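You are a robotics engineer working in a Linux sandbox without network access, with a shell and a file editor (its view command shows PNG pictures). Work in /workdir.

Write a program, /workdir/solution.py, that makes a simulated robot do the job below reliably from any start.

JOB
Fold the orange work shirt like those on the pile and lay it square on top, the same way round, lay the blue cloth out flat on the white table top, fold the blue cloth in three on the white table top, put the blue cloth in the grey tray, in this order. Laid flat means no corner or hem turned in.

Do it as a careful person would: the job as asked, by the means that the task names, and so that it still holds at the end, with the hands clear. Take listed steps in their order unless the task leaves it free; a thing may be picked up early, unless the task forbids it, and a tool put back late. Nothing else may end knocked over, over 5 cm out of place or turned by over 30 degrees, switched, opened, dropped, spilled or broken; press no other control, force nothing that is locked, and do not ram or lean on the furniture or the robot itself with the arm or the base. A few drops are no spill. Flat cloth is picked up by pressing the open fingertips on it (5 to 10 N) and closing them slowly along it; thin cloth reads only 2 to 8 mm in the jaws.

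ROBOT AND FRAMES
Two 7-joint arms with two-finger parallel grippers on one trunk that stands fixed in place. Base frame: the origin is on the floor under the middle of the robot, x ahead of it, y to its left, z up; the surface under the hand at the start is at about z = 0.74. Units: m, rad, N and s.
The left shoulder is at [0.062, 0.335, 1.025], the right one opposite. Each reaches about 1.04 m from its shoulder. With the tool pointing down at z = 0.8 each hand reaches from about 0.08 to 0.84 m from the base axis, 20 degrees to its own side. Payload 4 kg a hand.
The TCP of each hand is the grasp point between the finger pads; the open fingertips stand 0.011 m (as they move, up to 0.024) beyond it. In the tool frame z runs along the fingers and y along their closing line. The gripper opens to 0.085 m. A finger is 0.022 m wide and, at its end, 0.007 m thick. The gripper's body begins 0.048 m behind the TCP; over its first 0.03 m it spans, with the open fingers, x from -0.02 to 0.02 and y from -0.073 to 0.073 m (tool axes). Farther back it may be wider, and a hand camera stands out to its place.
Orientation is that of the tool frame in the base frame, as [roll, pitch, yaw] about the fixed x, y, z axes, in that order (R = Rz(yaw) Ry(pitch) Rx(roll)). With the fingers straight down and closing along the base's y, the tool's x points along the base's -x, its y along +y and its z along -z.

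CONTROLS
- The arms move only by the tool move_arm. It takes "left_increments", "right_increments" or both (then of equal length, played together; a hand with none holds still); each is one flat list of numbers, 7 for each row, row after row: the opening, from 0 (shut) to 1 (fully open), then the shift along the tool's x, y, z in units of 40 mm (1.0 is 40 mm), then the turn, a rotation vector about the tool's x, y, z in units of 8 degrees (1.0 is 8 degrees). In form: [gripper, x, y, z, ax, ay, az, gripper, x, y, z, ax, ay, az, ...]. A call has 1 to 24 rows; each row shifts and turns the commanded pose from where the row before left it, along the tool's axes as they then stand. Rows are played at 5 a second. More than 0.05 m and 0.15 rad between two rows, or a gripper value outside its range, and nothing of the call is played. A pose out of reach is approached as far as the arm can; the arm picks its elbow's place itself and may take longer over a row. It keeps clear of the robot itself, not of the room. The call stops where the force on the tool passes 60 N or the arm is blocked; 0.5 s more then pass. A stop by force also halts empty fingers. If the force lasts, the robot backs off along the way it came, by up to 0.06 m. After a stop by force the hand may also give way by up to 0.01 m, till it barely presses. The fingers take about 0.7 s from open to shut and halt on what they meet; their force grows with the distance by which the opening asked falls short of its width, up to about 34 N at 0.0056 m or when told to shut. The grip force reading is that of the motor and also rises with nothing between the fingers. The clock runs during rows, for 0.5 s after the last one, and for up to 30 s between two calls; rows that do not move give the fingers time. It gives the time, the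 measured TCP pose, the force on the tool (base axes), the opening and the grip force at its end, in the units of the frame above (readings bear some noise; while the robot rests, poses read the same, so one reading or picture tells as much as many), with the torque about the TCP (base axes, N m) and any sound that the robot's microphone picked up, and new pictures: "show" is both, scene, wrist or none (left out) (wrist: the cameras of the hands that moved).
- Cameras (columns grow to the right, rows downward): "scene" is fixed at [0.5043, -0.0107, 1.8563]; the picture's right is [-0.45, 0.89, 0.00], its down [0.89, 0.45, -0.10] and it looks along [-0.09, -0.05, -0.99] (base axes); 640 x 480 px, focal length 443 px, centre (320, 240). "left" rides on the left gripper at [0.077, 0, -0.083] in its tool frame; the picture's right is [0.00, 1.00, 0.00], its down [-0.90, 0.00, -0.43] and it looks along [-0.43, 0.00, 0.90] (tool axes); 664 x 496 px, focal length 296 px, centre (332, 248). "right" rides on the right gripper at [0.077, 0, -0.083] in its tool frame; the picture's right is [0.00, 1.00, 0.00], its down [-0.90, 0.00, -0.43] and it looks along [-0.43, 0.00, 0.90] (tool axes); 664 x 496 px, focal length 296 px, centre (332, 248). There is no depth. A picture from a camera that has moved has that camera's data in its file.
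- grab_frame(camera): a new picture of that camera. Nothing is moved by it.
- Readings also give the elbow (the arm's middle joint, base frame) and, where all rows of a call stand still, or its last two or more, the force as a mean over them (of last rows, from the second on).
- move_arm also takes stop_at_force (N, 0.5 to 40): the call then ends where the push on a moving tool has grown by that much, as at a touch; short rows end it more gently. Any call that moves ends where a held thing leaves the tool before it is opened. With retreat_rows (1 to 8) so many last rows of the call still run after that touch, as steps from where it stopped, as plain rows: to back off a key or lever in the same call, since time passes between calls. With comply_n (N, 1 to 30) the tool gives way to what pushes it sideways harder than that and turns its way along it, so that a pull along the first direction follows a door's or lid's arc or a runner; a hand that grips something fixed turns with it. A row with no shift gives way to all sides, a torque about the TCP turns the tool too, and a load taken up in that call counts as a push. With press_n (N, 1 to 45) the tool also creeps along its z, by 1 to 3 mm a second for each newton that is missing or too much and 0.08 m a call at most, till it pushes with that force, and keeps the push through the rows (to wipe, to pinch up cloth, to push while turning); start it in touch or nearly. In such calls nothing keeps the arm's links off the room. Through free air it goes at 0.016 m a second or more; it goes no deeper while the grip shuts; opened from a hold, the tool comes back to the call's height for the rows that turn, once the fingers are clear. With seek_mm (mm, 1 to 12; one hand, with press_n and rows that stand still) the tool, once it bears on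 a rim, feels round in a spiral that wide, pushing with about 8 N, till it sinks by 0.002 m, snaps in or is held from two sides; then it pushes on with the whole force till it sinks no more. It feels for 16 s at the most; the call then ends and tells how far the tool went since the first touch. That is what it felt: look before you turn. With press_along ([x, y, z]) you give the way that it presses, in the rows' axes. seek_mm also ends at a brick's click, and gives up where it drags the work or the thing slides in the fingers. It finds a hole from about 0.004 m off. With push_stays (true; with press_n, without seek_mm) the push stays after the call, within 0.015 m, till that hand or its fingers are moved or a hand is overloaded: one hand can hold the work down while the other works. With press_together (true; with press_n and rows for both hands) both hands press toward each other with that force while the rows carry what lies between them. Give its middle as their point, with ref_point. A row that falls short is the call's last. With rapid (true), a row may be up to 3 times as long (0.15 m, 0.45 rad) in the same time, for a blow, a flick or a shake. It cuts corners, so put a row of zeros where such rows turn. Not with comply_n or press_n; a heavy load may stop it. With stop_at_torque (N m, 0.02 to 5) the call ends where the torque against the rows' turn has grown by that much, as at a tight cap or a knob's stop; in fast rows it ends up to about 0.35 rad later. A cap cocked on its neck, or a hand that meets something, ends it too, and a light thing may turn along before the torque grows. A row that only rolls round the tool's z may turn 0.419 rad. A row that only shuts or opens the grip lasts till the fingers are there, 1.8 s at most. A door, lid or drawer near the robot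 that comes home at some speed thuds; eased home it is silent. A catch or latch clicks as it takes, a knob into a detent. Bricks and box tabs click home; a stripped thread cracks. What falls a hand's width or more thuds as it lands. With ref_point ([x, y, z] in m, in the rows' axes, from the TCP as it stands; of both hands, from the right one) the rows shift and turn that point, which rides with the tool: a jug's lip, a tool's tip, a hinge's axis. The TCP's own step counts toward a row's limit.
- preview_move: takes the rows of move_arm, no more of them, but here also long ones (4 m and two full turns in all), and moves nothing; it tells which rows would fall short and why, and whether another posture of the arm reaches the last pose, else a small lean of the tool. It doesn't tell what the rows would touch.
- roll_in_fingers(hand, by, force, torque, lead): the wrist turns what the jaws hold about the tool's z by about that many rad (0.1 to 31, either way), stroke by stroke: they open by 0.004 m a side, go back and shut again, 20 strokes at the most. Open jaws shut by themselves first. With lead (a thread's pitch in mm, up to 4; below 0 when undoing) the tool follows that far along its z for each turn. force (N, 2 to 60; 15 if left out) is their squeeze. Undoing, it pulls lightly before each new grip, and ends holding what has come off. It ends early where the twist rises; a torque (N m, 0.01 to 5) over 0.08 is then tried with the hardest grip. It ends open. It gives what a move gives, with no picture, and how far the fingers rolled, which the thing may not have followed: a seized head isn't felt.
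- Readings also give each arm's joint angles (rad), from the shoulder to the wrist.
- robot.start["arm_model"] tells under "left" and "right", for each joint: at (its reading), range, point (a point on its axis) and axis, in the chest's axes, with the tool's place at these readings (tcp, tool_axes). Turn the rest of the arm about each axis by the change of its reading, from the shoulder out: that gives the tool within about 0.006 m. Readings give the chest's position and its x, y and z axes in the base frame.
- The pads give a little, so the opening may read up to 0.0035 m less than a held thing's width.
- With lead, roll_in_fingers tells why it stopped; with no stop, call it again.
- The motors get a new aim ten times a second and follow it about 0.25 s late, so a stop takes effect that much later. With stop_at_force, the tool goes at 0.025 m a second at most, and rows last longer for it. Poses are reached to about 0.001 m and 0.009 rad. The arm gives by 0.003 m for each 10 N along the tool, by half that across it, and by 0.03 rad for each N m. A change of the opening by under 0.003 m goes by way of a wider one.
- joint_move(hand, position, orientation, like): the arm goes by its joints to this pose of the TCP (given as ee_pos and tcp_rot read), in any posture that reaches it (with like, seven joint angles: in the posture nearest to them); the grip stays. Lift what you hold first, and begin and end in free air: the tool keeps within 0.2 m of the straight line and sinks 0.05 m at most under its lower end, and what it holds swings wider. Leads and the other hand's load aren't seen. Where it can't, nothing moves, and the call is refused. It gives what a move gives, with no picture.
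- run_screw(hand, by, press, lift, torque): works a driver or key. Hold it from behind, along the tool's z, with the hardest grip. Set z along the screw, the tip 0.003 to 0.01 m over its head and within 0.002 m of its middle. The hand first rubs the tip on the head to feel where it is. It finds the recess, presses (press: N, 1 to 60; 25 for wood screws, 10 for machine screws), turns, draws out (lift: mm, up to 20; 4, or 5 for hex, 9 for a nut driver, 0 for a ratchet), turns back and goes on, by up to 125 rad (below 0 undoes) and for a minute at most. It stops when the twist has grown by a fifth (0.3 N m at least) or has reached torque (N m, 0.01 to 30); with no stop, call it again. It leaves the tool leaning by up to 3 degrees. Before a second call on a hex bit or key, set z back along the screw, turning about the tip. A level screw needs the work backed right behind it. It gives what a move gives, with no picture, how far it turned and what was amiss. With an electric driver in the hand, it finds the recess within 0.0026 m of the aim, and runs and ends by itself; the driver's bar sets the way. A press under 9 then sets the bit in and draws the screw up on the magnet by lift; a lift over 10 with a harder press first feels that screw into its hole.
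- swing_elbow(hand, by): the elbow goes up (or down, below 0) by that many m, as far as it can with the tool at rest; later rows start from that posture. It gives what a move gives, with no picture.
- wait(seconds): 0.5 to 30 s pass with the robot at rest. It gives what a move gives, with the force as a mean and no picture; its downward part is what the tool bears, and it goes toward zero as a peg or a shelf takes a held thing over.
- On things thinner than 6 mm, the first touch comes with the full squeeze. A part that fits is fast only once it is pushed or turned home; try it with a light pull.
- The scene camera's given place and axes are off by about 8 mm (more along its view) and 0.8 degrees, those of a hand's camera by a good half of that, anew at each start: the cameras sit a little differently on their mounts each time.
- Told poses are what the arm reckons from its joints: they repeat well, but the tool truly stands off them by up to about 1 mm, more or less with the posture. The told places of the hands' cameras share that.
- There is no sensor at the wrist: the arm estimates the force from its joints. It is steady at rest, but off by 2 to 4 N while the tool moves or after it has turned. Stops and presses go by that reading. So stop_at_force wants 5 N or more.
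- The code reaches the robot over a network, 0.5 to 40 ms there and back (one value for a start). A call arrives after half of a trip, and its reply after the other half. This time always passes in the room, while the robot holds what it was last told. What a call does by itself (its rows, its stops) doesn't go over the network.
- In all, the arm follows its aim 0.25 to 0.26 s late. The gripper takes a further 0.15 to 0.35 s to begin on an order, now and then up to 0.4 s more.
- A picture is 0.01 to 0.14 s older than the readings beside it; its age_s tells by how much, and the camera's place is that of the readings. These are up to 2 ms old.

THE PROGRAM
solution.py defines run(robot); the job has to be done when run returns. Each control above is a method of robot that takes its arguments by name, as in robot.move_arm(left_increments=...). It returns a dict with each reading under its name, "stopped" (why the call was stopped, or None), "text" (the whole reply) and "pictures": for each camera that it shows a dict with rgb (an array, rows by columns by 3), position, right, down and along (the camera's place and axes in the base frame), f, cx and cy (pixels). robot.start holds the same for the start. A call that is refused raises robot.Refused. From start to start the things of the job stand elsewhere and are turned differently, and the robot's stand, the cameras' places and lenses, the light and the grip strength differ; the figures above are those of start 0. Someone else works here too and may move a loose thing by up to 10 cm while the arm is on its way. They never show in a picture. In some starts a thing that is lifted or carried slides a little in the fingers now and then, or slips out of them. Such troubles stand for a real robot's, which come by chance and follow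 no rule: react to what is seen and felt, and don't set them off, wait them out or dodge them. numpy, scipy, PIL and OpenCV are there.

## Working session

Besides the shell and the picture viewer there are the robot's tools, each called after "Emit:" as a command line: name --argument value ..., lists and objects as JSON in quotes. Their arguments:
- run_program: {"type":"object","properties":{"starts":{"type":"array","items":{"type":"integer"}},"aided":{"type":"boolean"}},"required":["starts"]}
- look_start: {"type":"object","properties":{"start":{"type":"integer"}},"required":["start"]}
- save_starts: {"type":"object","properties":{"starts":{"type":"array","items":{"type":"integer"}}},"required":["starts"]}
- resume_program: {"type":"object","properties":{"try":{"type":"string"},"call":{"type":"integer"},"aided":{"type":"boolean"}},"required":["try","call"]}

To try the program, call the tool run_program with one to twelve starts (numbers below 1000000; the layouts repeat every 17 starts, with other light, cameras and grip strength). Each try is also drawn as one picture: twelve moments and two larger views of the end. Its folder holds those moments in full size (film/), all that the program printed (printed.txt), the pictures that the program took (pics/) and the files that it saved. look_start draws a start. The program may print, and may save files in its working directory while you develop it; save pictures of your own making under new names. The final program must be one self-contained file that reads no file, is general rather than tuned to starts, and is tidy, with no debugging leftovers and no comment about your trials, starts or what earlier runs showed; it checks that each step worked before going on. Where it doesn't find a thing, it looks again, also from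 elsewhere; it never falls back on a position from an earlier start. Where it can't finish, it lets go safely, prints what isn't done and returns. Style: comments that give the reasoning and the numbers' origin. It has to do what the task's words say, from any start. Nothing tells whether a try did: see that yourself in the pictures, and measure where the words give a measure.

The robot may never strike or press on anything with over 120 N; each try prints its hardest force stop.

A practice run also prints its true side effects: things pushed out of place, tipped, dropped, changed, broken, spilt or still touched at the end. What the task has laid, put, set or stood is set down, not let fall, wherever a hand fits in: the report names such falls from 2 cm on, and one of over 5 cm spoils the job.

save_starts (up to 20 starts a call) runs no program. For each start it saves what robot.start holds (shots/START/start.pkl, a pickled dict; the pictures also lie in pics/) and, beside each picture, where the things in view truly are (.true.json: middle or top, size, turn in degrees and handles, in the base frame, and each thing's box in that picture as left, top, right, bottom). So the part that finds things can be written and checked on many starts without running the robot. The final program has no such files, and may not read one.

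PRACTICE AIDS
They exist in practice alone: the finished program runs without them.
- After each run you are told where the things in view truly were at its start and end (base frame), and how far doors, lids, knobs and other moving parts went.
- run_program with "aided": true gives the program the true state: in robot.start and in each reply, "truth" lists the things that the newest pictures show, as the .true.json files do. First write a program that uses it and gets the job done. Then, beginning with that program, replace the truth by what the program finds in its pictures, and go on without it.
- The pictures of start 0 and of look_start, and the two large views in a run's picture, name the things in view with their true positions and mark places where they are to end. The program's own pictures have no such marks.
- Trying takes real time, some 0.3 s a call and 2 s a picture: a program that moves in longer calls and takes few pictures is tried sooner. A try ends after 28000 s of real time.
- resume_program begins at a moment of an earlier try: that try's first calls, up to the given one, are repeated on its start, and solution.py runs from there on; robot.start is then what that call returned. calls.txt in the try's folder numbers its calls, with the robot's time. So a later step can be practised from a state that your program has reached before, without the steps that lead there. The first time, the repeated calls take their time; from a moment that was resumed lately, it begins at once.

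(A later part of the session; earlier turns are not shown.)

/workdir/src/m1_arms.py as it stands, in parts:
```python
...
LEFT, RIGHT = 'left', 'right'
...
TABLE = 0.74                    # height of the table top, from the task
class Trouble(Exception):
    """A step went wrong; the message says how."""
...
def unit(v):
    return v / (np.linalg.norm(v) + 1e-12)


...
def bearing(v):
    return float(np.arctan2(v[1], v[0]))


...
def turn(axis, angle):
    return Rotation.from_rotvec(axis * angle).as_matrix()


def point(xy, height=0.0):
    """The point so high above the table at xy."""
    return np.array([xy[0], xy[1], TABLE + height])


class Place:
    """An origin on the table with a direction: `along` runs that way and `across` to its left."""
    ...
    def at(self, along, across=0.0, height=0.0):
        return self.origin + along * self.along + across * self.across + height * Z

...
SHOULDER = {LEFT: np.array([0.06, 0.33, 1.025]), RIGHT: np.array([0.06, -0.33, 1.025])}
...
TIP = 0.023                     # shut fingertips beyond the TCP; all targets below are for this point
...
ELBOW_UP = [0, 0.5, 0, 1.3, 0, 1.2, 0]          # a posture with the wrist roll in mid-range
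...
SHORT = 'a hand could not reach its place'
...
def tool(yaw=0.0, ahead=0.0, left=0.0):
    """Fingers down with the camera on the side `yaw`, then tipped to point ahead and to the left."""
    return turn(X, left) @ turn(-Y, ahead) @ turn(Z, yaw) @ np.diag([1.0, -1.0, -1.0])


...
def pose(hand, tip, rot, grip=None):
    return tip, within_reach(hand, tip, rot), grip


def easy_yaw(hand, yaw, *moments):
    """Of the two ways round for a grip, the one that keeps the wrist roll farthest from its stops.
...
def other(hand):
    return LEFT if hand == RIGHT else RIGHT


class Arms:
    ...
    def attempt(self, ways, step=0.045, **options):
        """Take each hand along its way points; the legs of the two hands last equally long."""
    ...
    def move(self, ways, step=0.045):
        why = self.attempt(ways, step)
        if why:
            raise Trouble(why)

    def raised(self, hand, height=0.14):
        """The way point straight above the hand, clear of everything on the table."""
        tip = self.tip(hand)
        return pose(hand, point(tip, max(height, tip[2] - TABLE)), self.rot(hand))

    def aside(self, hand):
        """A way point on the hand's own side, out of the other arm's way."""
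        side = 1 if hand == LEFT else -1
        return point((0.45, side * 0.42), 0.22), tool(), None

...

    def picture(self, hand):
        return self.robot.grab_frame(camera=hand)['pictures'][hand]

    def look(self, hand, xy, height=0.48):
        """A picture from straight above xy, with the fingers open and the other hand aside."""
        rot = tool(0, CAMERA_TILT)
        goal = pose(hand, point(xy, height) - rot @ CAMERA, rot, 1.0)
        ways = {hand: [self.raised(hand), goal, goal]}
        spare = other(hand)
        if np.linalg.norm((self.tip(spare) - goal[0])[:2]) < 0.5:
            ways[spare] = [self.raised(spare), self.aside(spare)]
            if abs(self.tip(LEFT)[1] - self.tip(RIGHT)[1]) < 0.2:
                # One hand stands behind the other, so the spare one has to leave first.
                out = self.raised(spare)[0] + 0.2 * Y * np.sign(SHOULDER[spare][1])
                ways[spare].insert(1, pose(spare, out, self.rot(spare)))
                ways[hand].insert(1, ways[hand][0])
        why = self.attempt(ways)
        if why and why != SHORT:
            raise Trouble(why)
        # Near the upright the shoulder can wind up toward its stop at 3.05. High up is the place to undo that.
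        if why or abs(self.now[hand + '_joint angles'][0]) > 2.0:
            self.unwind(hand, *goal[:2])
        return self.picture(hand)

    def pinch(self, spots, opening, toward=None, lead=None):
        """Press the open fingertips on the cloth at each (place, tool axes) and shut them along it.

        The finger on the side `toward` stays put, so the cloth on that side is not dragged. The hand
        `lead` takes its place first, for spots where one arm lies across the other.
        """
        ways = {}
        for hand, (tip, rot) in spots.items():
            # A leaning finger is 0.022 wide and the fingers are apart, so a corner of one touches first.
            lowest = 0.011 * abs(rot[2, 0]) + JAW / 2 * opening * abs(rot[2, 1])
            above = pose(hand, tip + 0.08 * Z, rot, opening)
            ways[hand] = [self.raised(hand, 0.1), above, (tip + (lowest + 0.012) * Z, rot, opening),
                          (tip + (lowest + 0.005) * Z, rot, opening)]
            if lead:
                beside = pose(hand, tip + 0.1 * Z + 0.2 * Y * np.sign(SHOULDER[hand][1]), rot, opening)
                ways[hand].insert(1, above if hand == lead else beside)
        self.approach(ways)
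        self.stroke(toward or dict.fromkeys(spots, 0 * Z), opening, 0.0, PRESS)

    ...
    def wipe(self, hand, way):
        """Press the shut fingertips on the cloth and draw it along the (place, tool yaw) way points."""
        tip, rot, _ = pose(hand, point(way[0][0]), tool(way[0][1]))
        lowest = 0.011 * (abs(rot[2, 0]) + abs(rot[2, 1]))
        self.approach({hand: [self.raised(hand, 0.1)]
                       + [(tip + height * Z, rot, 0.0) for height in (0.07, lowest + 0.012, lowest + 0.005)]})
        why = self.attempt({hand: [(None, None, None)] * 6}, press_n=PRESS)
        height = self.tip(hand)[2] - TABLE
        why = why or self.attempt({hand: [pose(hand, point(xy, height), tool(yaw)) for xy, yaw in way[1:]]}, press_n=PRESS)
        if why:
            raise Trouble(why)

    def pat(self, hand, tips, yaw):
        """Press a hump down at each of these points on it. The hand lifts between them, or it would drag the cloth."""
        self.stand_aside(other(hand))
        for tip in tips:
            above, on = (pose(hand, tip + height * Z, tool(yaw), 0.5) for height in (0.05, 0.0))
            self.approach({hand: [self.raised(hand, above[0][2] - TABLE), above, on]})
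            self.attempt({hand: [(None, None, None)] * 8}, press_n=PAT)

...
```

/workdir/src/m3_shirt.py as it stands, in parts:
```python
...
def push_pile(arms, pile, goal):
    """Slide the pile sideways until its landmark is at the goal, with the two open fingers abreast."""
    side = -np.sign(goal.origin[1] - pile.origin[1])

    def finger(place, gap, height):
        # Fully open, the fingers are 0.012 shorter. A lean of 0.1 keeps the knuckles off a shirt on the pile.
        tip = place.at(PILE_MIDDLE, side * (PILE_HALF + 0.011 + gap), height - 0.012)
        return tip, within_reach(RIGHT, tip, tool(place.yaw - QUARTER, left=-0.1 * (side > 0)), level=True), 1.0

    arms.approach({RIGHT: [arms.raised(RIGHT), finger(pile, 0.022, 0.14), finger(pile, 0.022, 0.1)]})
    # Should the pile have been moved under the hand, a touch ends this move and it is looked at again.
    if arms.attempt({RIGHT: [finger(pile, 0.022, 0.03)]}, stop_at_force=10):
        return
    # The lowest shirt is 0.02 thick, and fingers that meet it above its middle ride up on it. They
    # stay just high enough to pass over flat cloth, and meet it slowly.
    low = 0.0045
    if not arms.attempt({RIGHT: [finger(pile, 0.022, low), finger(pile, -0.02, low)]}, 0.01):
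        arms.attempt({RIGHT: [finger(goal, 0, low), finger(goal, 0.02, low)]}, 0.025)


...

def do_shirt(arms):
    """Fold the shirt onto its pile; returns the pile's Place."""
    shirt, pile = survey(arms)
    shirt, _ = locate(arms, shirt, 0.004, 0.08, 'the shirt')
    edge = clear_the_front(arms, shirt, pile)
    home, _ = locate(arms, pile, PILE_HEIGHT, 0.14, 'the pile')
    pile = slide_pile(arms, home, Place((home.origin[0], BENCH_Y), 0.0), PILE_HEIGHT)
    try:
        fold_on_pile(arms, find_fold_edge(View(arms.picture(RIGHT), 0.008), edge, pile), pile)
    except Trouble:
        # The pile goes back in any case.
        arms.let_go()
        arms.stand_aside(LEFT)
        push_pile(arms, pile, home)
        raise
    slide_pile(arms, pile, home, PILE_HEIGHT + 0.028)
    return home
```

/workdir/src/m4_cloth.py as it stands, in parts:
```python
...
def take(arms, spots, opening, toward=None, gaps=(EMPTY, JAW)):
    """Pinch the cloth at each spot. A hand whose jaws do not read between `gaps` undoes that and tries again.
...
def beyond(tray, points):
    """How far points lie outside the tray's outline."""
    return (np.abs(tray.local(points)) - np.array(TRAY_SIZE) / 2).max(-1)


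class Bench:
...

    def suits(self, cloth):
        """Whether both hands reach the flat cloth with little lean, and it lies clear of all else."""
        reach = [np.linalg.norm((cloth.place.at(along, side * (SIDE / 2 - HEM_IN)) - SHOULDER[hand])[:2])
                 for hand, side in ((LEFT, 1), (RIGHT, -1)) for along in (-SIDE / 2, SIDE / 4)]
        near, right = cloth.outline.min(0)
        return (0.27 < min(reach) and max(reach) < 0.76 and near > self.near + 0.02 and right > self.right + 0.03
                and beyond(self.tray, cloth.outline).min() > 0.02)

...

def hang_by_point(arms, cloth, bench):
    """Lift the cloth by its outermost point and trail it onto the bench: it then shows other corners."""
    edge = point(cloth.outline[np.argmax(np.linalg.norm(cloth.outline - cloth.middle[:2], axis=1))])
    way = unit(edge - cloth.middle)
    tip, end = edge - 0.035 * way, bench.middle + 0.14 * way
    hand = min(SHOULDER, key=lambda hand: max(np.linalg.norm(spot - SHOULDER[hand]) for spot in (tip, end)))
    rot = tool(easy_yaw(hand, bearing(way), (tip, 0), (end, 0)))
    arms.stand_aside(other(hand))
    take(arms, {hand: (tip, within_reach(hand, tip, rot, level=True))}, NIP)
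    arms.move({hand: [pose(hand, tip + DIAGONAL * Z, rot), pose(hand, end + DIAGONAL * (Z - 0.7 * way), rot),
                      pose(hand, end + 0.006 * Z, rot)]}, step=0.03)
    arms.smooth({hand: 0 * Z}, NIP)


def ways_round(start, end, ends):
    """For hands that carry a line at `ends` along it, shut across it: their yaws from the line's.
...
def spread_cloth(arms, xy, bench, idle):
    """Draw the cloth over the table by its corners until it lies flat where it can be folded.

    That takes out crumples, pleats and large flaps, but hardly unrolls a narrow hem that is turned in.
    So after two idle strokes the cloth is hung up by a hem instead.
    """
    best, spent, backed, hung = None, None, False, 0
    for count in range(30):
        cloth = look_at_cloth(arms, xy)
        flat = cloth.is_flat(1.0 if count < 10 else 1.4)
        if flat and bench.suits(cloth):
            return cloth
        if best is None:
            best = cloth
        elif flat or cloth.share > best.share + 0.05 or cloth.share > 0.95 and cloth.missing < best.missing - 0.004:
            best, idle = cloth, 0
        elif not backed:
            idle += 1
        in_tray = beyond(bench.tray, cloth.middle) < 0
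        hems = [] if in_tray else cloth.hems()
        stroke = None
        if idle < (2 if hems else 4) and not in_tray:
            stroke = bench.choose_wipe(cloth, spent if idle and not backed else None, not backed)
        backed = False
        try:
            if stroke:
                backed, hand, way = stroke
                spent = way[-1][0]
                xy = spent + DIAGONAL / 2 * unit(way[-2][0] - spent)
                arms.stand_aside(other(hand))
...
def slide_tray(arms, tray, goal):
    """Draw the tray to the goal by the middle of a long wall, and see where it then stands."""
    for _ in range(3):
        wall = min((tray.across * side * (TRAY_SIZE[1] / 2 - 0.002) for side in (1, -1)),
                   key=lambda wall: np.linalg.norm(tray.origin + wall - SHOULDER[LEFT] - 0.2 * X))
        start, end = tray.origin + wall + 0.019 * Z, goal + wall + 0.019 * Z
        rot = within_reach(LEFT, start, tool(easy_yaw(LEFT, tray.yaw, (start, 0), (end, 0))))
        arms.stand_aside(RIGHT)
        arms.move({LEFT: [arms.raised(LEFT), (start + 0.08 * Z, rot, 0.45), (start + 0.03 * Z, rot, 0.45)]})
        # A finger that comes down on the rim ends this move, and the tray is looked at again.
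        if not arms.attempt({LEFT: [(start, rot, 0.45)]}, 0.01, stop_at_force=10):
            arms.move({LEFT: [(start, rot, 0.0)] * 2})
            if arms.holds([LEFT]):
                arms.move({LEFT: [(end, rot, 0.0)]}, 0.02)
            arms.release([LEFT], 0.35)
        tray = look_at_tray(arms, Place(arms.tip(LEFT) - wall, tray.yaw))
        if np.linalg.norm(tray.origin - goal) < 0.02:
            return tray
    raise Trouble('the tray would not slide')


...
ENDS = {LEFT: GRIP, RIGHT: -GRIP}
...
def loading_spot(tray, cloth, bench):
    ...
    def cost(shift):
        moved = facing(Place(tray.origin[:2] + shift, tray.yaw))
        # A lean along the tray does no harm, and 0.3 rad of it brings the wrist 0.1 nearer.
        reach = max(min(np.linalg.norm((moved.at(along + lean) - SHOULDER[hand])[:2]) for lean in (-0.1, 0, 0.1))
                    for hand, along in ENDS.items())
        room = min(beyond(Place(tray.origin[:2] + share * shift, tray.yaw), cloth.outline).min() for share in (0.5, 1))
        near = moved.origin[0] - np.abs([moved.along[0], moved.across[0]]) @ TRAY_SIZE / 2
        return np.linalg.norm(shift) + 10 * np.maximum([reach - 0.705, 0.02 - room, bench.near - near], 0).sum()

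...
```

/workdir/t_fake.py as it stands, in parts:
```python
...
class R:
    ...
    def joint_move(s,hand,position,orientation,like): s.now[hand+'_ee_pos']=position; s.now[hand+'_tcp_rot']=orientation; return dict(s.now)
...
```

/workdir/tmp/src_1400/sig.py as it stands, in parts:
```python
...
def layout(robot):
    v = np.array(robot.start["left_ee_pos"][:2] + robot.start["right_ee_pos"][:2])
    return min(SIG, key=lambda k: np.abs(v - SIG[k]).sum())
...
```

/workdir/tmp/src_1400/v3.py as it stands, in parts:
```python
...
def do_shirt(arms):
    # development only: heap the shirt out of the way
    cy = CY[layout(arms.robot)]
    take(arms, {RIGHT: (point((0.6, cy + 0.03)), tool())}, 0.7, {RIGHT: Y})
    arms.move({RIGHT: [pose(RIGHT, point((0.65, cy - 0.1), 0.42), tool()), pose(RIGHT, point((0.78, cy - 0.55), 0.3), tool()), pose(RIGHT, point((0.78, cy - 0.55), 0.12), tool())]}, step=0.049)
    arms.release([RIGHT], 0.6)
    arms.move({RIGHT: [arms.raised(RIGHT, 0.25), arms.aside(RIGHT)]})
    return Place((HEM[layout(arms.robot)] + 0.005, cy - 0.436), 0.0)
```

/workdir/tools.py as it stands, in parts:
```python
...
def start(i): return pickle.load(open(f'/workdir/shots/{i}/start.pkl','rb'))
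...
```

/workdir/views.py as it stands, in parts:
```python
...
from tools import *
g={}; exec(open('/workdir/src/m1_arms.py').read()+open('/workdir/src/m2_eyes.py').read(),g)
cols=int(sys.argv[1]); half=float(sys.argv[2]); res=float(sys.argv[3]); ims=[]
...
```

```bash
cd /workdir; python - <<'EOF'
p='src/m1_arms.py'; s=open(p).read()
old=s[s.index("    def aside(self, hand):"):s.index("    def picture(self, hand):")]
new='''    def falls_short(self, ways):
        """Go along ways through free air; returns whether a hand could not get to the end."""
        why = self.attempt(ways)
        if why and why != SHORT:
            raise Trouble(why)
        return bool(why)

    def way_aside(self, hand):
        """The way to a place on the hand's own side, out of the other arm's way."""
        side = np.sign(SHOULDER[hand][1])
        way = [self.raised(hand), (point((0.45, side * 0.42), 0.22), tool(), None)]
        if abs(self.tip(LEFT)[1] - self.tip(RIGHT)[1]) < 0.2:
            # One hand stands behind the other, so it first leaves sideways.
            way.insert(1, pose(hand, way[0][0] + 0.2 * side * Y, self.rot(hand)))
        return way

    def stand_aside(self, hand, afresh=False):
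        way = self.way_aside(hand)
        away = np.linalg.norm(self.tip(hand) - way[-1][0]) > 0.05
        if away and self.falls_short({hand: way}) or afresh or self.twisted(hand):
            self.unwind(hand, *way[-1][:2])

    def twisted(self, hand):
        """Whether the wrist has flipped over on its way, or a roll joint has wound up toward its stop at 3.05."""
        joints = self.now[hand + '_joint angles']
        return joints[5] < 0 or max(abs(joints[k]) for k in (0, 2, 4)) > 2.1

    def unwind(self, hand, tip, rot):
        """Go to a pose by the joints, to start from a known posture."""
        # That may dip by 0.05, so a low hand first climbs, and rolls its wrist away from the stop for that.
        for _ in range(5):
            if self.tip(hand)[2] < TABLE + 0.1:
                back = -0.14 * np.sign(self.now[hand + '_joint angles'][6] * SHOULDER[hand][1])
                self.attempt({hand: [(self.tip(hand) + 0.04 * Z, self.rot(hand) @ turn(Z, back), None)]})
        tcp = tip - TIP * rot[:, 2]
        try:
            self.now.update(self.robot.joint_move(
                hand=hand, position=[float(v) for v in tcp],
                orientation=[float(v) for v in Rotation.from_matrix(rot).as_euler('xyz')], like=ELBOW_UP))
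        except self.robot.Refused:
            self.attempt({hand: [self.raised(hand), (tip, rot, None)]})

    def approach(self, ways):
        """Rise, and come down along the ways to where work begins.

        The arm picks its own posture, and a shoulder or a wrist may come out mirrored. It would then soon
        meet a stop or the other arm, so the hands go aside, take a known posture and come down again.
        """
        def from_here():
            return {hand: [self.raised(hand, max(0.1, way[0][0][2] - TABLE))] + way for hand, way in ways.items()}

        if self.falls_short(from_here()) or any(
                self.twisted(hand) or self.now[hand + '_joint angles'][1] < -0.3 for hand in ways):
            self.attempt({hand: [self.raised(hand)] for hand in ways})
            for hand in sorted(ways):
                self.stand_aside(hand, afresh=True)
            self.move(from_here())

'''
s=s.replace(old,new)
old=s[s.index("        ways = {hand: [self.raised(hand), goal, goal]}"):s.index("        return self.picture(hand)")]
new='''        ways = {hand: [self.raised(hand), goal, goal]}
        spare = other(hand)
        if np.linalg.norm((self.tip(spare) - goal[0])[:2]) < 0.5:
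            ways[spare] = self.way_aside(spare)
            ways[hand] = ways[hand][:1] * (len(ways[spare]) - 1) + [goal, goal]
        short = self.falls_short(ways)
        if short:
            self.stand_aside(spare)
        if short or self.twisted(hand):
            self.unwind(hand, *goal[:2])
'''
s=s.replace(old,new)
s=s.replace('''            ways[hand] = [self.raised(hand, 0.1), above, (tip + (lowest + 0.012) * Z, rot, opening),
                          (tip + (lowest + 0.005) * Z, rot, opening)]
''','''            ways[hand] = [above] + [(tip + (lowest + height) * Z, rot, opening) for height in (0.012, 0.005)]
''')
s=s.replace("ways[hand].insert(1, above if hand == lead else beside)","ways[hand].insert(0, above if hand == lead else beside)")
s=s.replace('''        self.approach({hand: [self.raised(hand, 0.1)]
                       + [(tip + height * Z, rot, 0.0) for height in (0.07, lowest + 0.012, lowest + 0.005)]})
''','''        self.approach({hand: [(tip + height * Z, rot, 0.0) for height in (0.07, lowest + 0.012, lowest + 0.005)]})
''')
s=s.replace('''            above, on = (pose(hand, tip + height * Z, tool(yaw), 0.5) for height in (0.05, 0.0))
            self.approach({hand: [self.raised(hand, above[0][2] - TABLE), above, on]})
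''','''            self.approach({hand: [pose(hand, tip + height * Z, tool(yaw), 0.5) for height in (0.05, 0.0)]})
''')
open(p,'w').write(s)

p='src/m3_shirt.py'; s=open(p).read()
s=s.replace("arms.approach({RIGHT: [arms.raised(RIGHT), finger(pile, 0.022, 0.14), finger(pile, 0.022, 0.1)]})","arms.approach({RIGHT: [finger(pile, 0.022, 0.15), finger(pile, 0.022, 0.1)]})")
open(p,'w').write(s)

p='src/m4_cloth.py'; s=open(p).read()
s=s.replace("arms.move({LEFT: [arms.raised(LEFT), (start + 0.08 * Z, rot, 0.45), (start + 0.03 * Z, rot, 0.45)]})","arms.approach({LEFT: [(start + height * Z, rot, 0.45) for height in (0.08, 0.03)]})")
old=s[s.index("def hang_by_point("):s.index("    arms.stand_aside(other(hand))\n    take(arms, {hand: (tip, within")]
new='''def hang_by_point(arms, cloth, bench):
    """Lift the cloth by its outermost point and trail it onto the bench: it then shows other corners."""
    edge = point(cloth.outline[np.argmax(np.linalg.norm(cloth.outline - cloth.middle[:2], axis=1))])
    way = unit(edge - cloth.middle)
    tip, yaw = edge - 0.035 * way, bearing(way)
    if bench.on_tray(cloth):
        # There it is taken well inside its own outline and well off the walls, lest a wall is pinched with it.
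        cells = cloth.cells[::20]
        inside = np.linalg.norm(cells[:, None] - cloth.outline[::4], axis=2).min(1)
        best = cells[np.argmax(np.minimum(inside + 0.02, np.abs(beyond(bench.tray, cells))))]
        tip, yaw = point(best, 0.01), bench.tray.yaw
    end = bench.middle + 0.14 * way
    hand = min(SHOULDER, key=lambda hand: max(np.linalg.norm(spot - SHOULDER[hand]) for spot in (tip, end)))
    rot = tool(easy_yaw(hand, yaw, (tip, 0), (end, 0)))
'''
s=s.replace(old,new)
s=s.replace('''    def suits(self, cloth):''','''    def on_tray(self, cloth):
        return np.mean(beyond(self.tray, cloth.cells) < 0) > 0.1

    def suits(self, cloth):''')
s=s.replace('''        in_tray = beyond(bench.tray, cloth.middle) < 0
        hems = [] if in_tray else cloth.hems()
        stroke = None
        if idle < (2 if hems else 4) and not in_tray:''','''        hems = [] if bench.on_tray(cloth) else cloth.hems()
        stroke = None
        if idle < (2 if hems else 4) and not bench.on_tray(cloth):''')
s=s.replace("for count in range(30):","for count in range(45):")
old=s[s.index("        # A lean along the tray does no harm"):s.index("        room = min(beyond(Place(tray.origin[:2] + share")]
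new='''        # A lean along the tray, away from the other hand, does no harm: 0.3 rad brings the wrist 0.1 nearer.
        reach = max(min(np.linalg.norm((moved.at(along + np.sign(along) * lean) - SHOULDER[hand])[:2]) for lean in (0, 0.1))
                    for hand, along in ENDS.items())
'''
s=s.replace(old,new)
s=s.replace("np.maximum([reach - 0.705, 0.02 - room","np.maximum([reach - 0.685, 0.02 - room")
open(p,'w').write(s)

s='''def do_shirt(arms):
    # development only: heap the shirt out of the way
    c = np.array([x for x in arms.robot.start['truth'] if x['name'] == 'orange work shirt'][0]['own_corners'])
    cy, hem = c[:, 1].mean(), c[:, 0].min()
'''+open('src/v3.py').read().split("layout(arms.robot)]\n",1)[1].replace("HEM[layout(arms.robot)]","hem").replace("arms.move({RIGHT: [arms.raised(RIGHT, 0.25), arms.aside(RIGHT)]})","arms.move({RIGHT: [arms.raised(RIGHT, 0.25), arms.way_aside(RIGHT)[-1]]})")
open('src/v4.py','w').write(s)
EOF
cat src/v4.py; grep -n "aside(" src/m*.py | cut -c1-110
python - <<'EOF'
import json,glob,numpy as np
g={}; exec(''.join(open(f'/workdir/src/{f}').read() for f in ('m1_arms.py','m2_eyes.py','m3_shirt.py','m4_cloth.py')),g)
class C: pass
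for k in range(17):
    T=[x for f in glob.glob(f'/workdir/shots/{k}/pics/*scene*.true.json') for x in (lambda j: j if isinstance(j,list) else j.get('things',j))(json.load(open(f)))]
    T=[x for f in glob.glob(f'/workdir/shots/{k}/pics/*.true.json') for x in (lambda j: j if isinstance(j,list) else j.get('things',j))(json.load(open(f)))]
    tr=[x for x in T if 'tray' in x['name']]; sh=[x for x in T if x['name']=='orange work shirt'][0]; cl=[x for x in T if x['name']=='blue cloth']
    c=np.array(sh['own_corners']); cy,hem=c[:,1].mean(),c[:,0].min()
    if not tr: print(k,'no tray'); continue
    t=tr[0]; cen=t.get('centre') or t.get('top'); P=g['Place'](cen,np.radians(t['yaw']))
    b=g['Bench'](g['Place']((hem+0.005,cy-0.436),0),P); cloth=C(); cloth.outline=b.middle[:2]+np.array([[a,y] for a in (-0.13,-0.04) for y in np.linspace(-.13,.13,9)])
    spot=g['loading_spot'](P,cloth,b)
    print(k,hem,round(cy,2),'tray',cen[:2],t['yaw'],'bench',b.middle[:2].round(2),'shift',(spot-P.origin)[:2].round(3), cl[0]['lies_open'] if cl else None)
EOF
```

```text
def do_shirt(arms):
    # development only: heap the shirt out of the way
    c = np.array([x for x in arms.robot.start['truth'] if x['name'] == 'orange work shirt'][0]['own_corners'])
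    cy, hem = c[:, 1].mean(), c[:, 0].min()
    take(arms, {RIGHT: (point((0.6, cy + 0.03)), tool())}, 0.7, {RIGHT: Y})
    arms.move({RIGHT: [pose(RIGHT, point((0.65, cy - 0.1), 0.42), tool()), pose(RIGHT, point((0.78, cy - 0.55), 0.3), tool()), pose(RIGHT, point((0.78, cy - 0.55), 0.12), tool())]}, step=0.049)
    arms.release([RIGHT], 0.6)
    arms.move({RIGHT: [arms.raised(RIGHT, 0.25), arms.way_aside(RIGHT)[-1]]})
    return Place((hem + 0.005, cy - 0.436), 0.0)
src/m1_arms.py:209:    def way_aside(self, hand):
src/m1_arms.py:218:    def stand_aside(self, hand, afresh=False):
src/m1_arms.py:219:        way = self.way_aside(hand)
src/m1_arms.py:257:                self.stand_aside(hand, afresh=True)
src/m1_arms.py:270:            ways[spare] = self.way_aside(spare)
src/m1_arms.py:274:            self.stand_aside(spare)
src/m1_arms.py:330:        self.stand_aside(other(hand))
src/m3_shirt.py:245:        arms.stand_aside(LEFT)
src/m4_cloth.py:194:    arms.stand_aside(other(hand))
src/m4_cloth.py:276:                arms.stand_aside(other(hand))
src/m4_cloth.py:349:        arms.stand_aside(RIGHT)
0 0.278 -0.35 tray [0.561, 0.265] 2.0 bench [ 0.52 -0.06] shift [0. 0.] 0.43
1 0.278 -0.15 tray [0.58, 0.33] -90.0 bench [ 0.52 -0.07] shift [-0.025  0.   ] 0.39
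2 0.228 -0.25 tray [0.591, 0.444] -172.0 bench [ 0.47 -0.06] shift [-0.05  -0.125] 0.43
3 0.278 -0.3 tray [0.714, 0.315] 138.0 bench [ 0.52 -0.08] shift [-0.175 -0.175] 0.43
4 0.278 -0.3 tray [0.692, 0.263] 170.0 bench [ 0.52 -0.07] shift [-0.075 -0.05 ] 0.43
5 0.228 -0.2 tray [0.64, 0.294] -1.0 bench [ 0.47 -0.06] shift [-0.025 -0.05 ] 0.43
6 0.278 -0.35 tray [0.715, 0.128] -5.0 bench [ 0.52 -0.17] shift [-0.1  0. ] 0.43
7 0.278 -0.35 tray [0.695, 0.262] 43.0 bench [ 0.52 -0.14] shift [-0.025  0.   ] 0.43
8 0.228 -0.3 tray [0.532, 0.318] -173.0 bench [ 0.47 -0.06] shift [0. 0.] 0.43
9 0.278 -0.3 tray [0.661, 0.291] -87.0 bench [ 0.52 -0.11] shift [-0.05 -0.05] 0.43
10 0.228 -0.25 tray [0.53, 0.23] -90.0 bench [ 0.47 -0.17] shift [0. 0.] 0.39
11 0.228 -0.25 tray [0.754, 0.329] 61.0 bench [ 0.47 -0.09] shift [-0.075 -0.05 ] 0.43
12 0.228 -0.3 tray [0.685, 0.262] -178.0 bench [ 0.47 -0.06] shift [-0.05  -0.025] 0.43
13 0.228 -0.35 tray [0.71, 0.276] 180.0 bench [ 0.47 -0.06] shift [-0.075 -0.05 ] 0.43
14 0.228 -0.15 tray [0.677, 0.355] -176.0 bench [ 0.47 -0.06] shift [-0.05 -0.1 ] 0.43
15 0.328 -0.2 tray [0.63, 0.28] -90.0 bench [ 0.57 -0.12] shift [-0.025  0.   ] 0.39
16 0.228 -0.35 tray [0.561, 0.213] 97.0 bench [ 0.47 -0.17] shift [0. 0.] 0.43
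```

```bash
cd /workdir && wc -l src/m*.py && cat build.sh && cat src/m1_arms.py
```

```text
  350 src/m1_arms.py
  202 src/m2_eyes.py
  251 src/m3_shirt.py
  476 src/m4_cloth.py
 1279 total
#!/bin/bash
# build.sh [variant file]: development build; build.sh final: the program alone
cd /workdir
if [ "$1" = final ]; then cat src/m[1-9]_*.py > solution.py; else cat src/m[1-9]_*.py src/sig.py $1 src/dev.py > solution.py; fi
python -c "import ast;ast.parse(open('/workdir/solution.py').read())"
"""Fold the work shirt onto its pile, then spread the blue cloth, fold it in three and put it in the tray.

Cloth only folds neatly when it is held at two points, and a folded shirt falls open when it is
carried. The pile, though, stands where only the right hand reaches. So the pile is slid in front
of the robot, the shirt is folded on top of it with both hands, and the pile is slid back.

All places come from the hand cameras, whose pictures are laid out on level planes. Lengths are in
m and angles in rad, in the base frame.
"""
import itertools

import cv2
import numpy as np
from scipy import ndimage
from scipy.spatial.transform import Rotation

LEFT, RIGHT = 'left', 'right'
X, Y, Z = np.eye(3)
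QUARTER = np.pi / 2
TABLE = 0.74                    # height of the table top, from the task


class Trouble(Exception):
    """A step went wrong; the message says how."""


# ---------------------------------------------------------------- geometry

def unit(v):
    return v / (np.linalg.norm(v) + 1e-12)


def heading(angle):
    return np.array([np.cos(angle), np.sin(angle), 0.0])


def bearing(v):
    return float(np.arctan2(v[1], v[0]))


def wrap(angle, period=2 * np.pi):
    return (angle + period / 2) % period - period / 2


def turn(axis, angle):
    return Rotation.from_rotvec(axis * angle).as_matrix()


def point(xy, height=0.0):
    """The point so high above the table at xy."""
    return np.array([xy[0], xy[1], TABLE + height])


class Place:
    """An origin on the table with a direction: `along` runs that way and `across` to its left."""

    def __init__(self, origin, yaw):
        self.origin, self.yaw = point(origin), yaw
        self.along, self.across = heading(yaw), heading(yaw + QUARTER)

    def at(self, along, across=0.0, height=0.0):
        return self.origin + along * self.along + across * self.across + height * Z

    def local(self, points):
        return (np.asarray(points)[..., :2] - self.origin[:2]) @ np.array([self.along[:2], self.across[:2]]).T


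# ---------------------------------------------------------------- arms

# From the arm model: the wrist lies 0.31 behind the TCP and can be 0.245 to 0.735 from the shoulder.
SHOULDER = {LEFT: np.array([0.06, 0.33, 1.025]), RIGHT: np.array([0.06, -0.33, 1.025])}
SPAN = (0.28, 0.715)
TIP = 0.023                     # shut fingertips beyond the TCP; all targets below are for this point
WRIST = 0.31 + TIP
JAW = 0.085
CAMERA = np.array([0.077, 0.0, -0.083 - TIP])   # hand camera, from the fingertips, in tool axes
CAMERA_TILT = 0.445             # between its view and the fingers
ELBOW_UP = [0, 0.5, 0, 1.3, 0, 1.2, 0]          # a posture with the wrist roll in mid-range
PRESS = 8                       # N, the middle of what the task gives for picking up cloth
SMOOTH = 7                      # N, enough to take the cloth along when it is smoothed
PAT = 12                        # N, enough to make the layers under a hump slide apart
SHORT = 'a hand could not reach its place'
EMPTY = 0.0008                  # shut jaws read 0; two thicknesses of cloth read about 0.002


def tool(yaw=0.0, ahead=0.0, left=0.0):
    """Fingers down with the camera on the side `yaw`, then tipped to point ahead and to the left."""
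    return turn(X, left) @ turn(-Y, ahead) @ turn(Z, yaw) @ np.diag([1.0, -1.0, -1.0])


def within_reach(hand, tip, rot, level=False):
    """Lean the tool as little as the arm's reach needs; with `level`, both fingertips stay equally high."""
    axes = [rot[:, 1]] if level else []
    for axis in axes + [unit(np.cross(Z, tip - SHOULDER[hand]))]:
        for lean in np.arange(0, 0.95 if axes and axis is axes[0] else 1.5, 0.02):
            for sign in (1, -1):
                leant = turn(axis, sign * lean) @ rot
                if SPAN[0] <= np.linalg.norm(tip - WRIST * leant[:, 2] - SHOULDER[hand]) <= SPAN[1]:
                    return leant
    return rot


def pose(hand, tip, rot, grip=None):
    return tip, within_reach(hand, tip, rot), grip


def easy_yaw(hand, yaw, *moments):
    """Of the two ways round for a grip, the one that keeps the wrist roll farthest from its stops.

    The roll is in mid-range when the camera faces away from the shoulder. Each moment is a place
    and the turn that the hand will have made there.
    """
    return min((yaw, yaw + np.pi), key=lambda y: max(
        abs(wrap(y + by - bearing(tip - SHOULDER[hand]))) for tip, by in moments))


def other(hand):
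    return LEFT if hand == RIGHT else RIGHT


class Arms:
    """Moves the two hands through way points (fingertip place, tool axes, opening; None keeps it)."""

    def __init__(self, robot):
        self.robot = robot
        self.now = dict(robot.start)
        self.grip = {hand: min(1.0, self.gap(hand) / JAW) for hand in SHOULDER}

    def rot(self, hand):
        return Rotation.from_euler('xyz', self.now[hand + '_tcp_rot']).as_matrix()

    def tip(self, hand):
        return np.array(self.now[hand + '_ee_pos']) + TIP * self.rot(hand)[:, 2]

    def gap(self, hand):
        return self.now[hand + '_opening']

    def rows(self, hand, poses):
        """The poses as increments in the tool's axes, each held under the limit for a row."""
        rot = self.rot(hand)
        tcp = self.tip(hand) - TIP * rot[:, 2]
        rows = []
        for tip, goal, grip in poses:
            shift = rot.T @ (tip - TIP * goal[:, 2] - tcp)
            twist = Rotation.from_matrix(rot.T @ goal).as_rotvec()
            shift *= min(1.0, 0.0495 / (np.linalg.norm(shift) + 1e-9))
            twist *= min(1.0, 0.148 / (np.linalg.norm(twist) + 1e-9))
            rows += [np.clip(grip, 0, 1), *shift / 0.04, *twist / np.radians(8)]
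            tcp, rot = tcp + rot @ shift, rot @ turn(twist, 1.0)
        return [float(value) for value in rows]

    def play(self, paths, **options):
        """Play one pose a row, in calls of 24 rows at most. Returns why it stopped, or None."""
        count, first = len(next(iter(paths.values()))), 0
        while first < count:
            calls = -(-(count - first) // 24)
            last = first + -(-(count - first) // calls)
            rows = {hand + '_increments': self.rows(hand, path[first:last]) for hand, path in paths.items()}
            reply = self.robot.move_arm(**rows, **options)
            self.now.update(reply)
            self.grip.update({hand: path[last - 1][2] for hand, path in paths.items()})
            misses = np.max([[np.linalg.norm(self.tip(hand) - tip) for tip, _, _ in path[first:last]]
                             for hand, path in paths.items()], axis=0)
            if reply['stopped']:
                # Cloth that was let go while pressed is only reported as lost when the open hand lifts.
                if 'held thing' not in reply['stopped'] or any(path[first][2] == 0 for path in paths.values()):
                    return reply['stopped']
                last = first + 1 + int(np.argmin(misses[:-1])) if len(misses) > 1 else last
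            elif misses[-1] > 0.015 and 'out of reach' in reply['text']:
                return SHORT
            first = last
        return None

    def attempt(self, ways, step=0.045, **options):
        """Take each hand along its way points; the legs of the two hands last equally long."""
        start = {hand: (self.tip(hand), self.rot(hand), self.grip[hand]) for hand in ways}
        paths = {hand: [] for hand in ways}
        for leg in range(max(map(len, ways.values()))):
            end = {hand: tuple(old if new is None else new
                               for old, new in zip(start[hand], way[min(leg, len(way) - 1)]))
                   for hand, way in ways.items()}
            twist = {hand: Rotation.from_matrix(start[hand][1].T @ end[hand][1]).as_rotvec() for hand in ways}
            count = int(np.ceil(max(max(np.linalg.norm(end[hand][0] - start[hand][0]) / step,
                                        np.linalg.norm(twist[hand]) / 0.14, 1) for hand in ways) - 0.01))
            for hand in ways:
                (tip, rot, grip), (to_tip, _, to_grip) = start[hand], end[hand]
                paths[hand] += [(tip + s * (to_tip - tip), rot @ turn(twist[hand], s), grip + s * (to_grip - grip))
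                                for s in np.arange(1, count + 1) / count]
            start = end
        return self.play(paths, **options)

    def move(self, ways, step=0.045):
        why = self.attempt(ways, step)
        if why:
            raise Trouble(why)

    def raised(self, hand, height=0.14):
        """The way point straight above the hand, clear of everything on the table."""
        tip = self.tip(hand)
        return pose(hand, point(tip, max(height, tip[2] - TABLE)), self.rot(hand))

    def falls_short(self, ways):
        """Go along ways through free air; returns whether a hand could not get to the end."""
        why = self.attempt(ways)
        if why and why != SHORT:
            raise Trouble(why)
        return bool(why)

    def way_aside(self, hand):
        """The way to a place on the hand's own side, out of the other arm's way."""
        side = np.sign(SHOULDER[hand][1])
        way = [self.raised(hand), (point((0.45, side * 0.42), 0.22), tool(), None)]
        if abs(self.tip(LEFT)[1] - self.tip(RIGHT)[1]) < 0.2:
            # One hand stands behind the other, so it first leaves sideways.
            way.insert(1, pose(hand, way[0][0] + 0.2 * side * Y, self.rot(hand)))
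        return way

    def stand_aside(self, hand, afresh=False):
        way = self.way_aside(hand)
        away = np.linalg.norm(self.tip(hand) - way[-1][0]) > 0.05
        if away and self.falls_short({hand: way}) or afresh or self.twisted(hand):
            self.unwind(hand, *way[-1][:2])

    def twisted(self, hand):
        """Whether the wrist has flipped over on its way, or a roll joint has wound up toward its stop at 3.05."""
        joints = self.now[hand + '_joint angles']
        return joints[5] < 0 or max(abs(joints[k]) for k in (0, 2, 4)) > 2.1

    def unwind(self, hand, tip, rot):
        """Go to a pose by the joints, to start from a known posture."""
        # That may dip by 0.05, so a low hand first climbs, and rolls its wrist away from the stop for that.
        for _ in range(5):
            if self.tip(hand)[2] < TABLE + 0.1:
                back = -0.14 * np.sign(self.now[hand + '_joint angles'][6] * SHOULDER[hand][1])
                self.attempt({hand: [(self.tip(hand) + 0.04 * Z, self.rot(hand) @ turn(Z, back), None)]})
        tcp = tip - TIP * rot[:, 2]
        try:
            self.now.update(self.robot.joint_move(
                hand=hand, position=[float(v) for v in tcp],
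                orientation=[float(v) for v in Rotation.from_matrix(rot).as_euler('xyz')], like=ELBOW_UP))
        except self.robot.Refused:
            self.attempt({hand: [self.raised(hand), (tip, rot, None)]})

    def approach(self, ways):
        """Rise, and come down along the ways to where work begins.

        The arm picks its own posture, and a shoulder or a wrist may come out mirrored. It would then soon
        meet a stop or the other arm, so the hands go aside, take a known posture and come down again.
        """
        def from_here():
            return {hand: [self.raised(hand, max(0.1, way[0][0][2] - TABLE))] + way for hand, way in ways.items()}

        if self.falls_short(from_here()) or any(
                self.twisted(hand) or self.now[hand + '_joint angles'][1] < -0.3 for hand in ways):
            self.attempt({hand: [self.raised(hand)] for hand in ways})
            for hand in sorted(ways):
                self.stand_aside(hand, afresh=True)
            self.move(from_here())

    def picture(self, hand):
        return self.robot.grab_frame(camera=hand)['pictures'][hand]

    def look(self, hand, xy, height=0.48):
        """A picture from straight above xy, with the fingers open and the other hand aside."""
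        rot = tool(0, CAMERA_TILT)
        goal = pose(hand, point(xy, height) - rot @ CAMERA, rot, 1.0)
        ways = {hand: [self.raised(hand), goal, goal]}
        spare = other(hand)
        if np.linalg.norm((self.tip(spare) - goal[0])[:2]) < 0.5:
            ways[spare] = self.way_aside(spare)
            ways[hand] = ways[hand][:1] * (len(ways[spare]) - 1) + [goal, goal]
        short = self.falls_short(ways)
        if short:
            self.stand_aside(spare)
        if short or self.twisted(hand):
            self.unwind(hand, *goal[:2])
        return self.picture(hand)

    def pinch(self, spots, opening, toward=None, lead=None):
        """Press the open fingertips on the cloth at each (place, tool axes) and shut them along it.

        The finger on the side `toward` stays put, so the cloth on that side is not dragged. The hand
        `lead` takes its place first, for spots where one arm lies across the other.
        """
        ways = {}
        for hand, (tip, rot) in spots.items():
            # A leaning finger is 0.022 wide and the fingers are apart, so a corner of one touches first.
            lowest = 0.011 * abs(rot[2, 0]) + JAW / 2 * opening * abs(rot[2, 1])
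            above = pose(hand, tip + 0.08 * Z, rot, opening)
            ways[hand] = [above] + [(tip + (lowest + height) * Z, rot, opening) for height in (0.012, 0.005)]
            if lead:
                beside = pose(hand, tip + 0.1 * Z + 0.2 * Y * np.sign(SHOULDER[hand][1]), rot, opening)
                ways[hand].insert(0, above if hand == lead else beside)
        self.approach(ways)
        self.stroke(toward or dict.fromkeys(spots, 0 * Z), opening, 0.0, PRESS)

    def stroke(self, toward, first, last, force):
        """Press down and slowly change the opening, while the finger on the side `toward` stays put."""
        downs = [self.rot(hand).T @ -Z for hand in toward]
        if downs[0] @ downs[-1] < 0.97:
            # One call presses only one way in the tools' axes, so hands that lean differently take turns.
            for hand in toward:
                self.stroke({hand: toward[hand]}, first, last, force)
            return
        steps = int(abs(last - first) * JAW / 0.005)
        grips = [first] * 6 + list(np.linspace(first, last, steps + 1)[1:]) + [last]
        why = self.play({hand: [(self.tip(hand) + (first - grip) * JAW / 2 * way, self.rot(hand), grip) for grip in grips]
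                         for hand, way in toward.items()},
                        press_n=force, press_along=[float(v) for v in unit(sum(downs))])
        if why:
            raise Trouble(why)

    def smooth(self, toward, opening):
        """Let go by undoing the pinch: opened along the cloth, the fingers draw its ridge flat again."""
        self.stroke(toward, 0.0, opening, SMOOTH)

    def wipe(self, hand, way):
        """Press the shut fingertips on the cloth and draw it along the (place, tool yaw) way points."""
        tip, rot, _ = pose(hand, point(way[0][0]), tool(way[0][1]))
        lowest = 0.011 * (abs(rot[2, 0]) + abs(rot[2, 1]))
        self.approach({hand: [(tip + height * Z, rot, 0.0) for height in (0.07, lowest + 0.012, lowest + 0.005)]})
        why = self.attempt({hand: [(None, None, None)] * 6}, press_n=PRESS)
        height = self.tip(hand)[2] - TABLE
        why = why or self.attempt({hand: [pose(hand, point(xy, height), tool(yaw)) for xy, yaw in way[1:]]}, press_n=PRESS)
        if why:
            raise Trouble(why)

    def pat(self, hand, tips, yaw):
        """Press a hump down at each of these points on it. The hand lifts between them, or it would drag the cloth."""
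        self.stand_aside(other(hand))
        for tip in tips:
            self.approach({hand: [pose(hand, tip + height * Z, tool(yaw), 0.5) for height in (0.05, 0.0)]})
            self.attempt({hand: [(None, None, None)] * 8}, press_n=PAT)

    def release(self, hands, opening=0.4):
        self.move({hand: [(None, None, opening)] * 2 for hand in hands})

    def let_go(self):
        """Set down whatever the hands still hold, open them and lift them clear."""
        holding = [hand for hand in SHOULDER if self.grip[hand] == 0 and self.holds([hand])]
        if holding:
            self.attempt({hand: [pose(hand, point(self.tip(hand), 0.015), self.rot(hand))] for hand in holding},
                         0.02, stop_at_force=10)
        self.attempt({hand: [(None, None, max(0.5, self.grip[hand]))] * 2 for hand in SHOULDER})
        self.attempt({hand: [self.raised(hand)] for hand in SHOULDER})

    def holds(self, hands):
        return all(self.gap(hand) > EMPTY for hand in hands)
```

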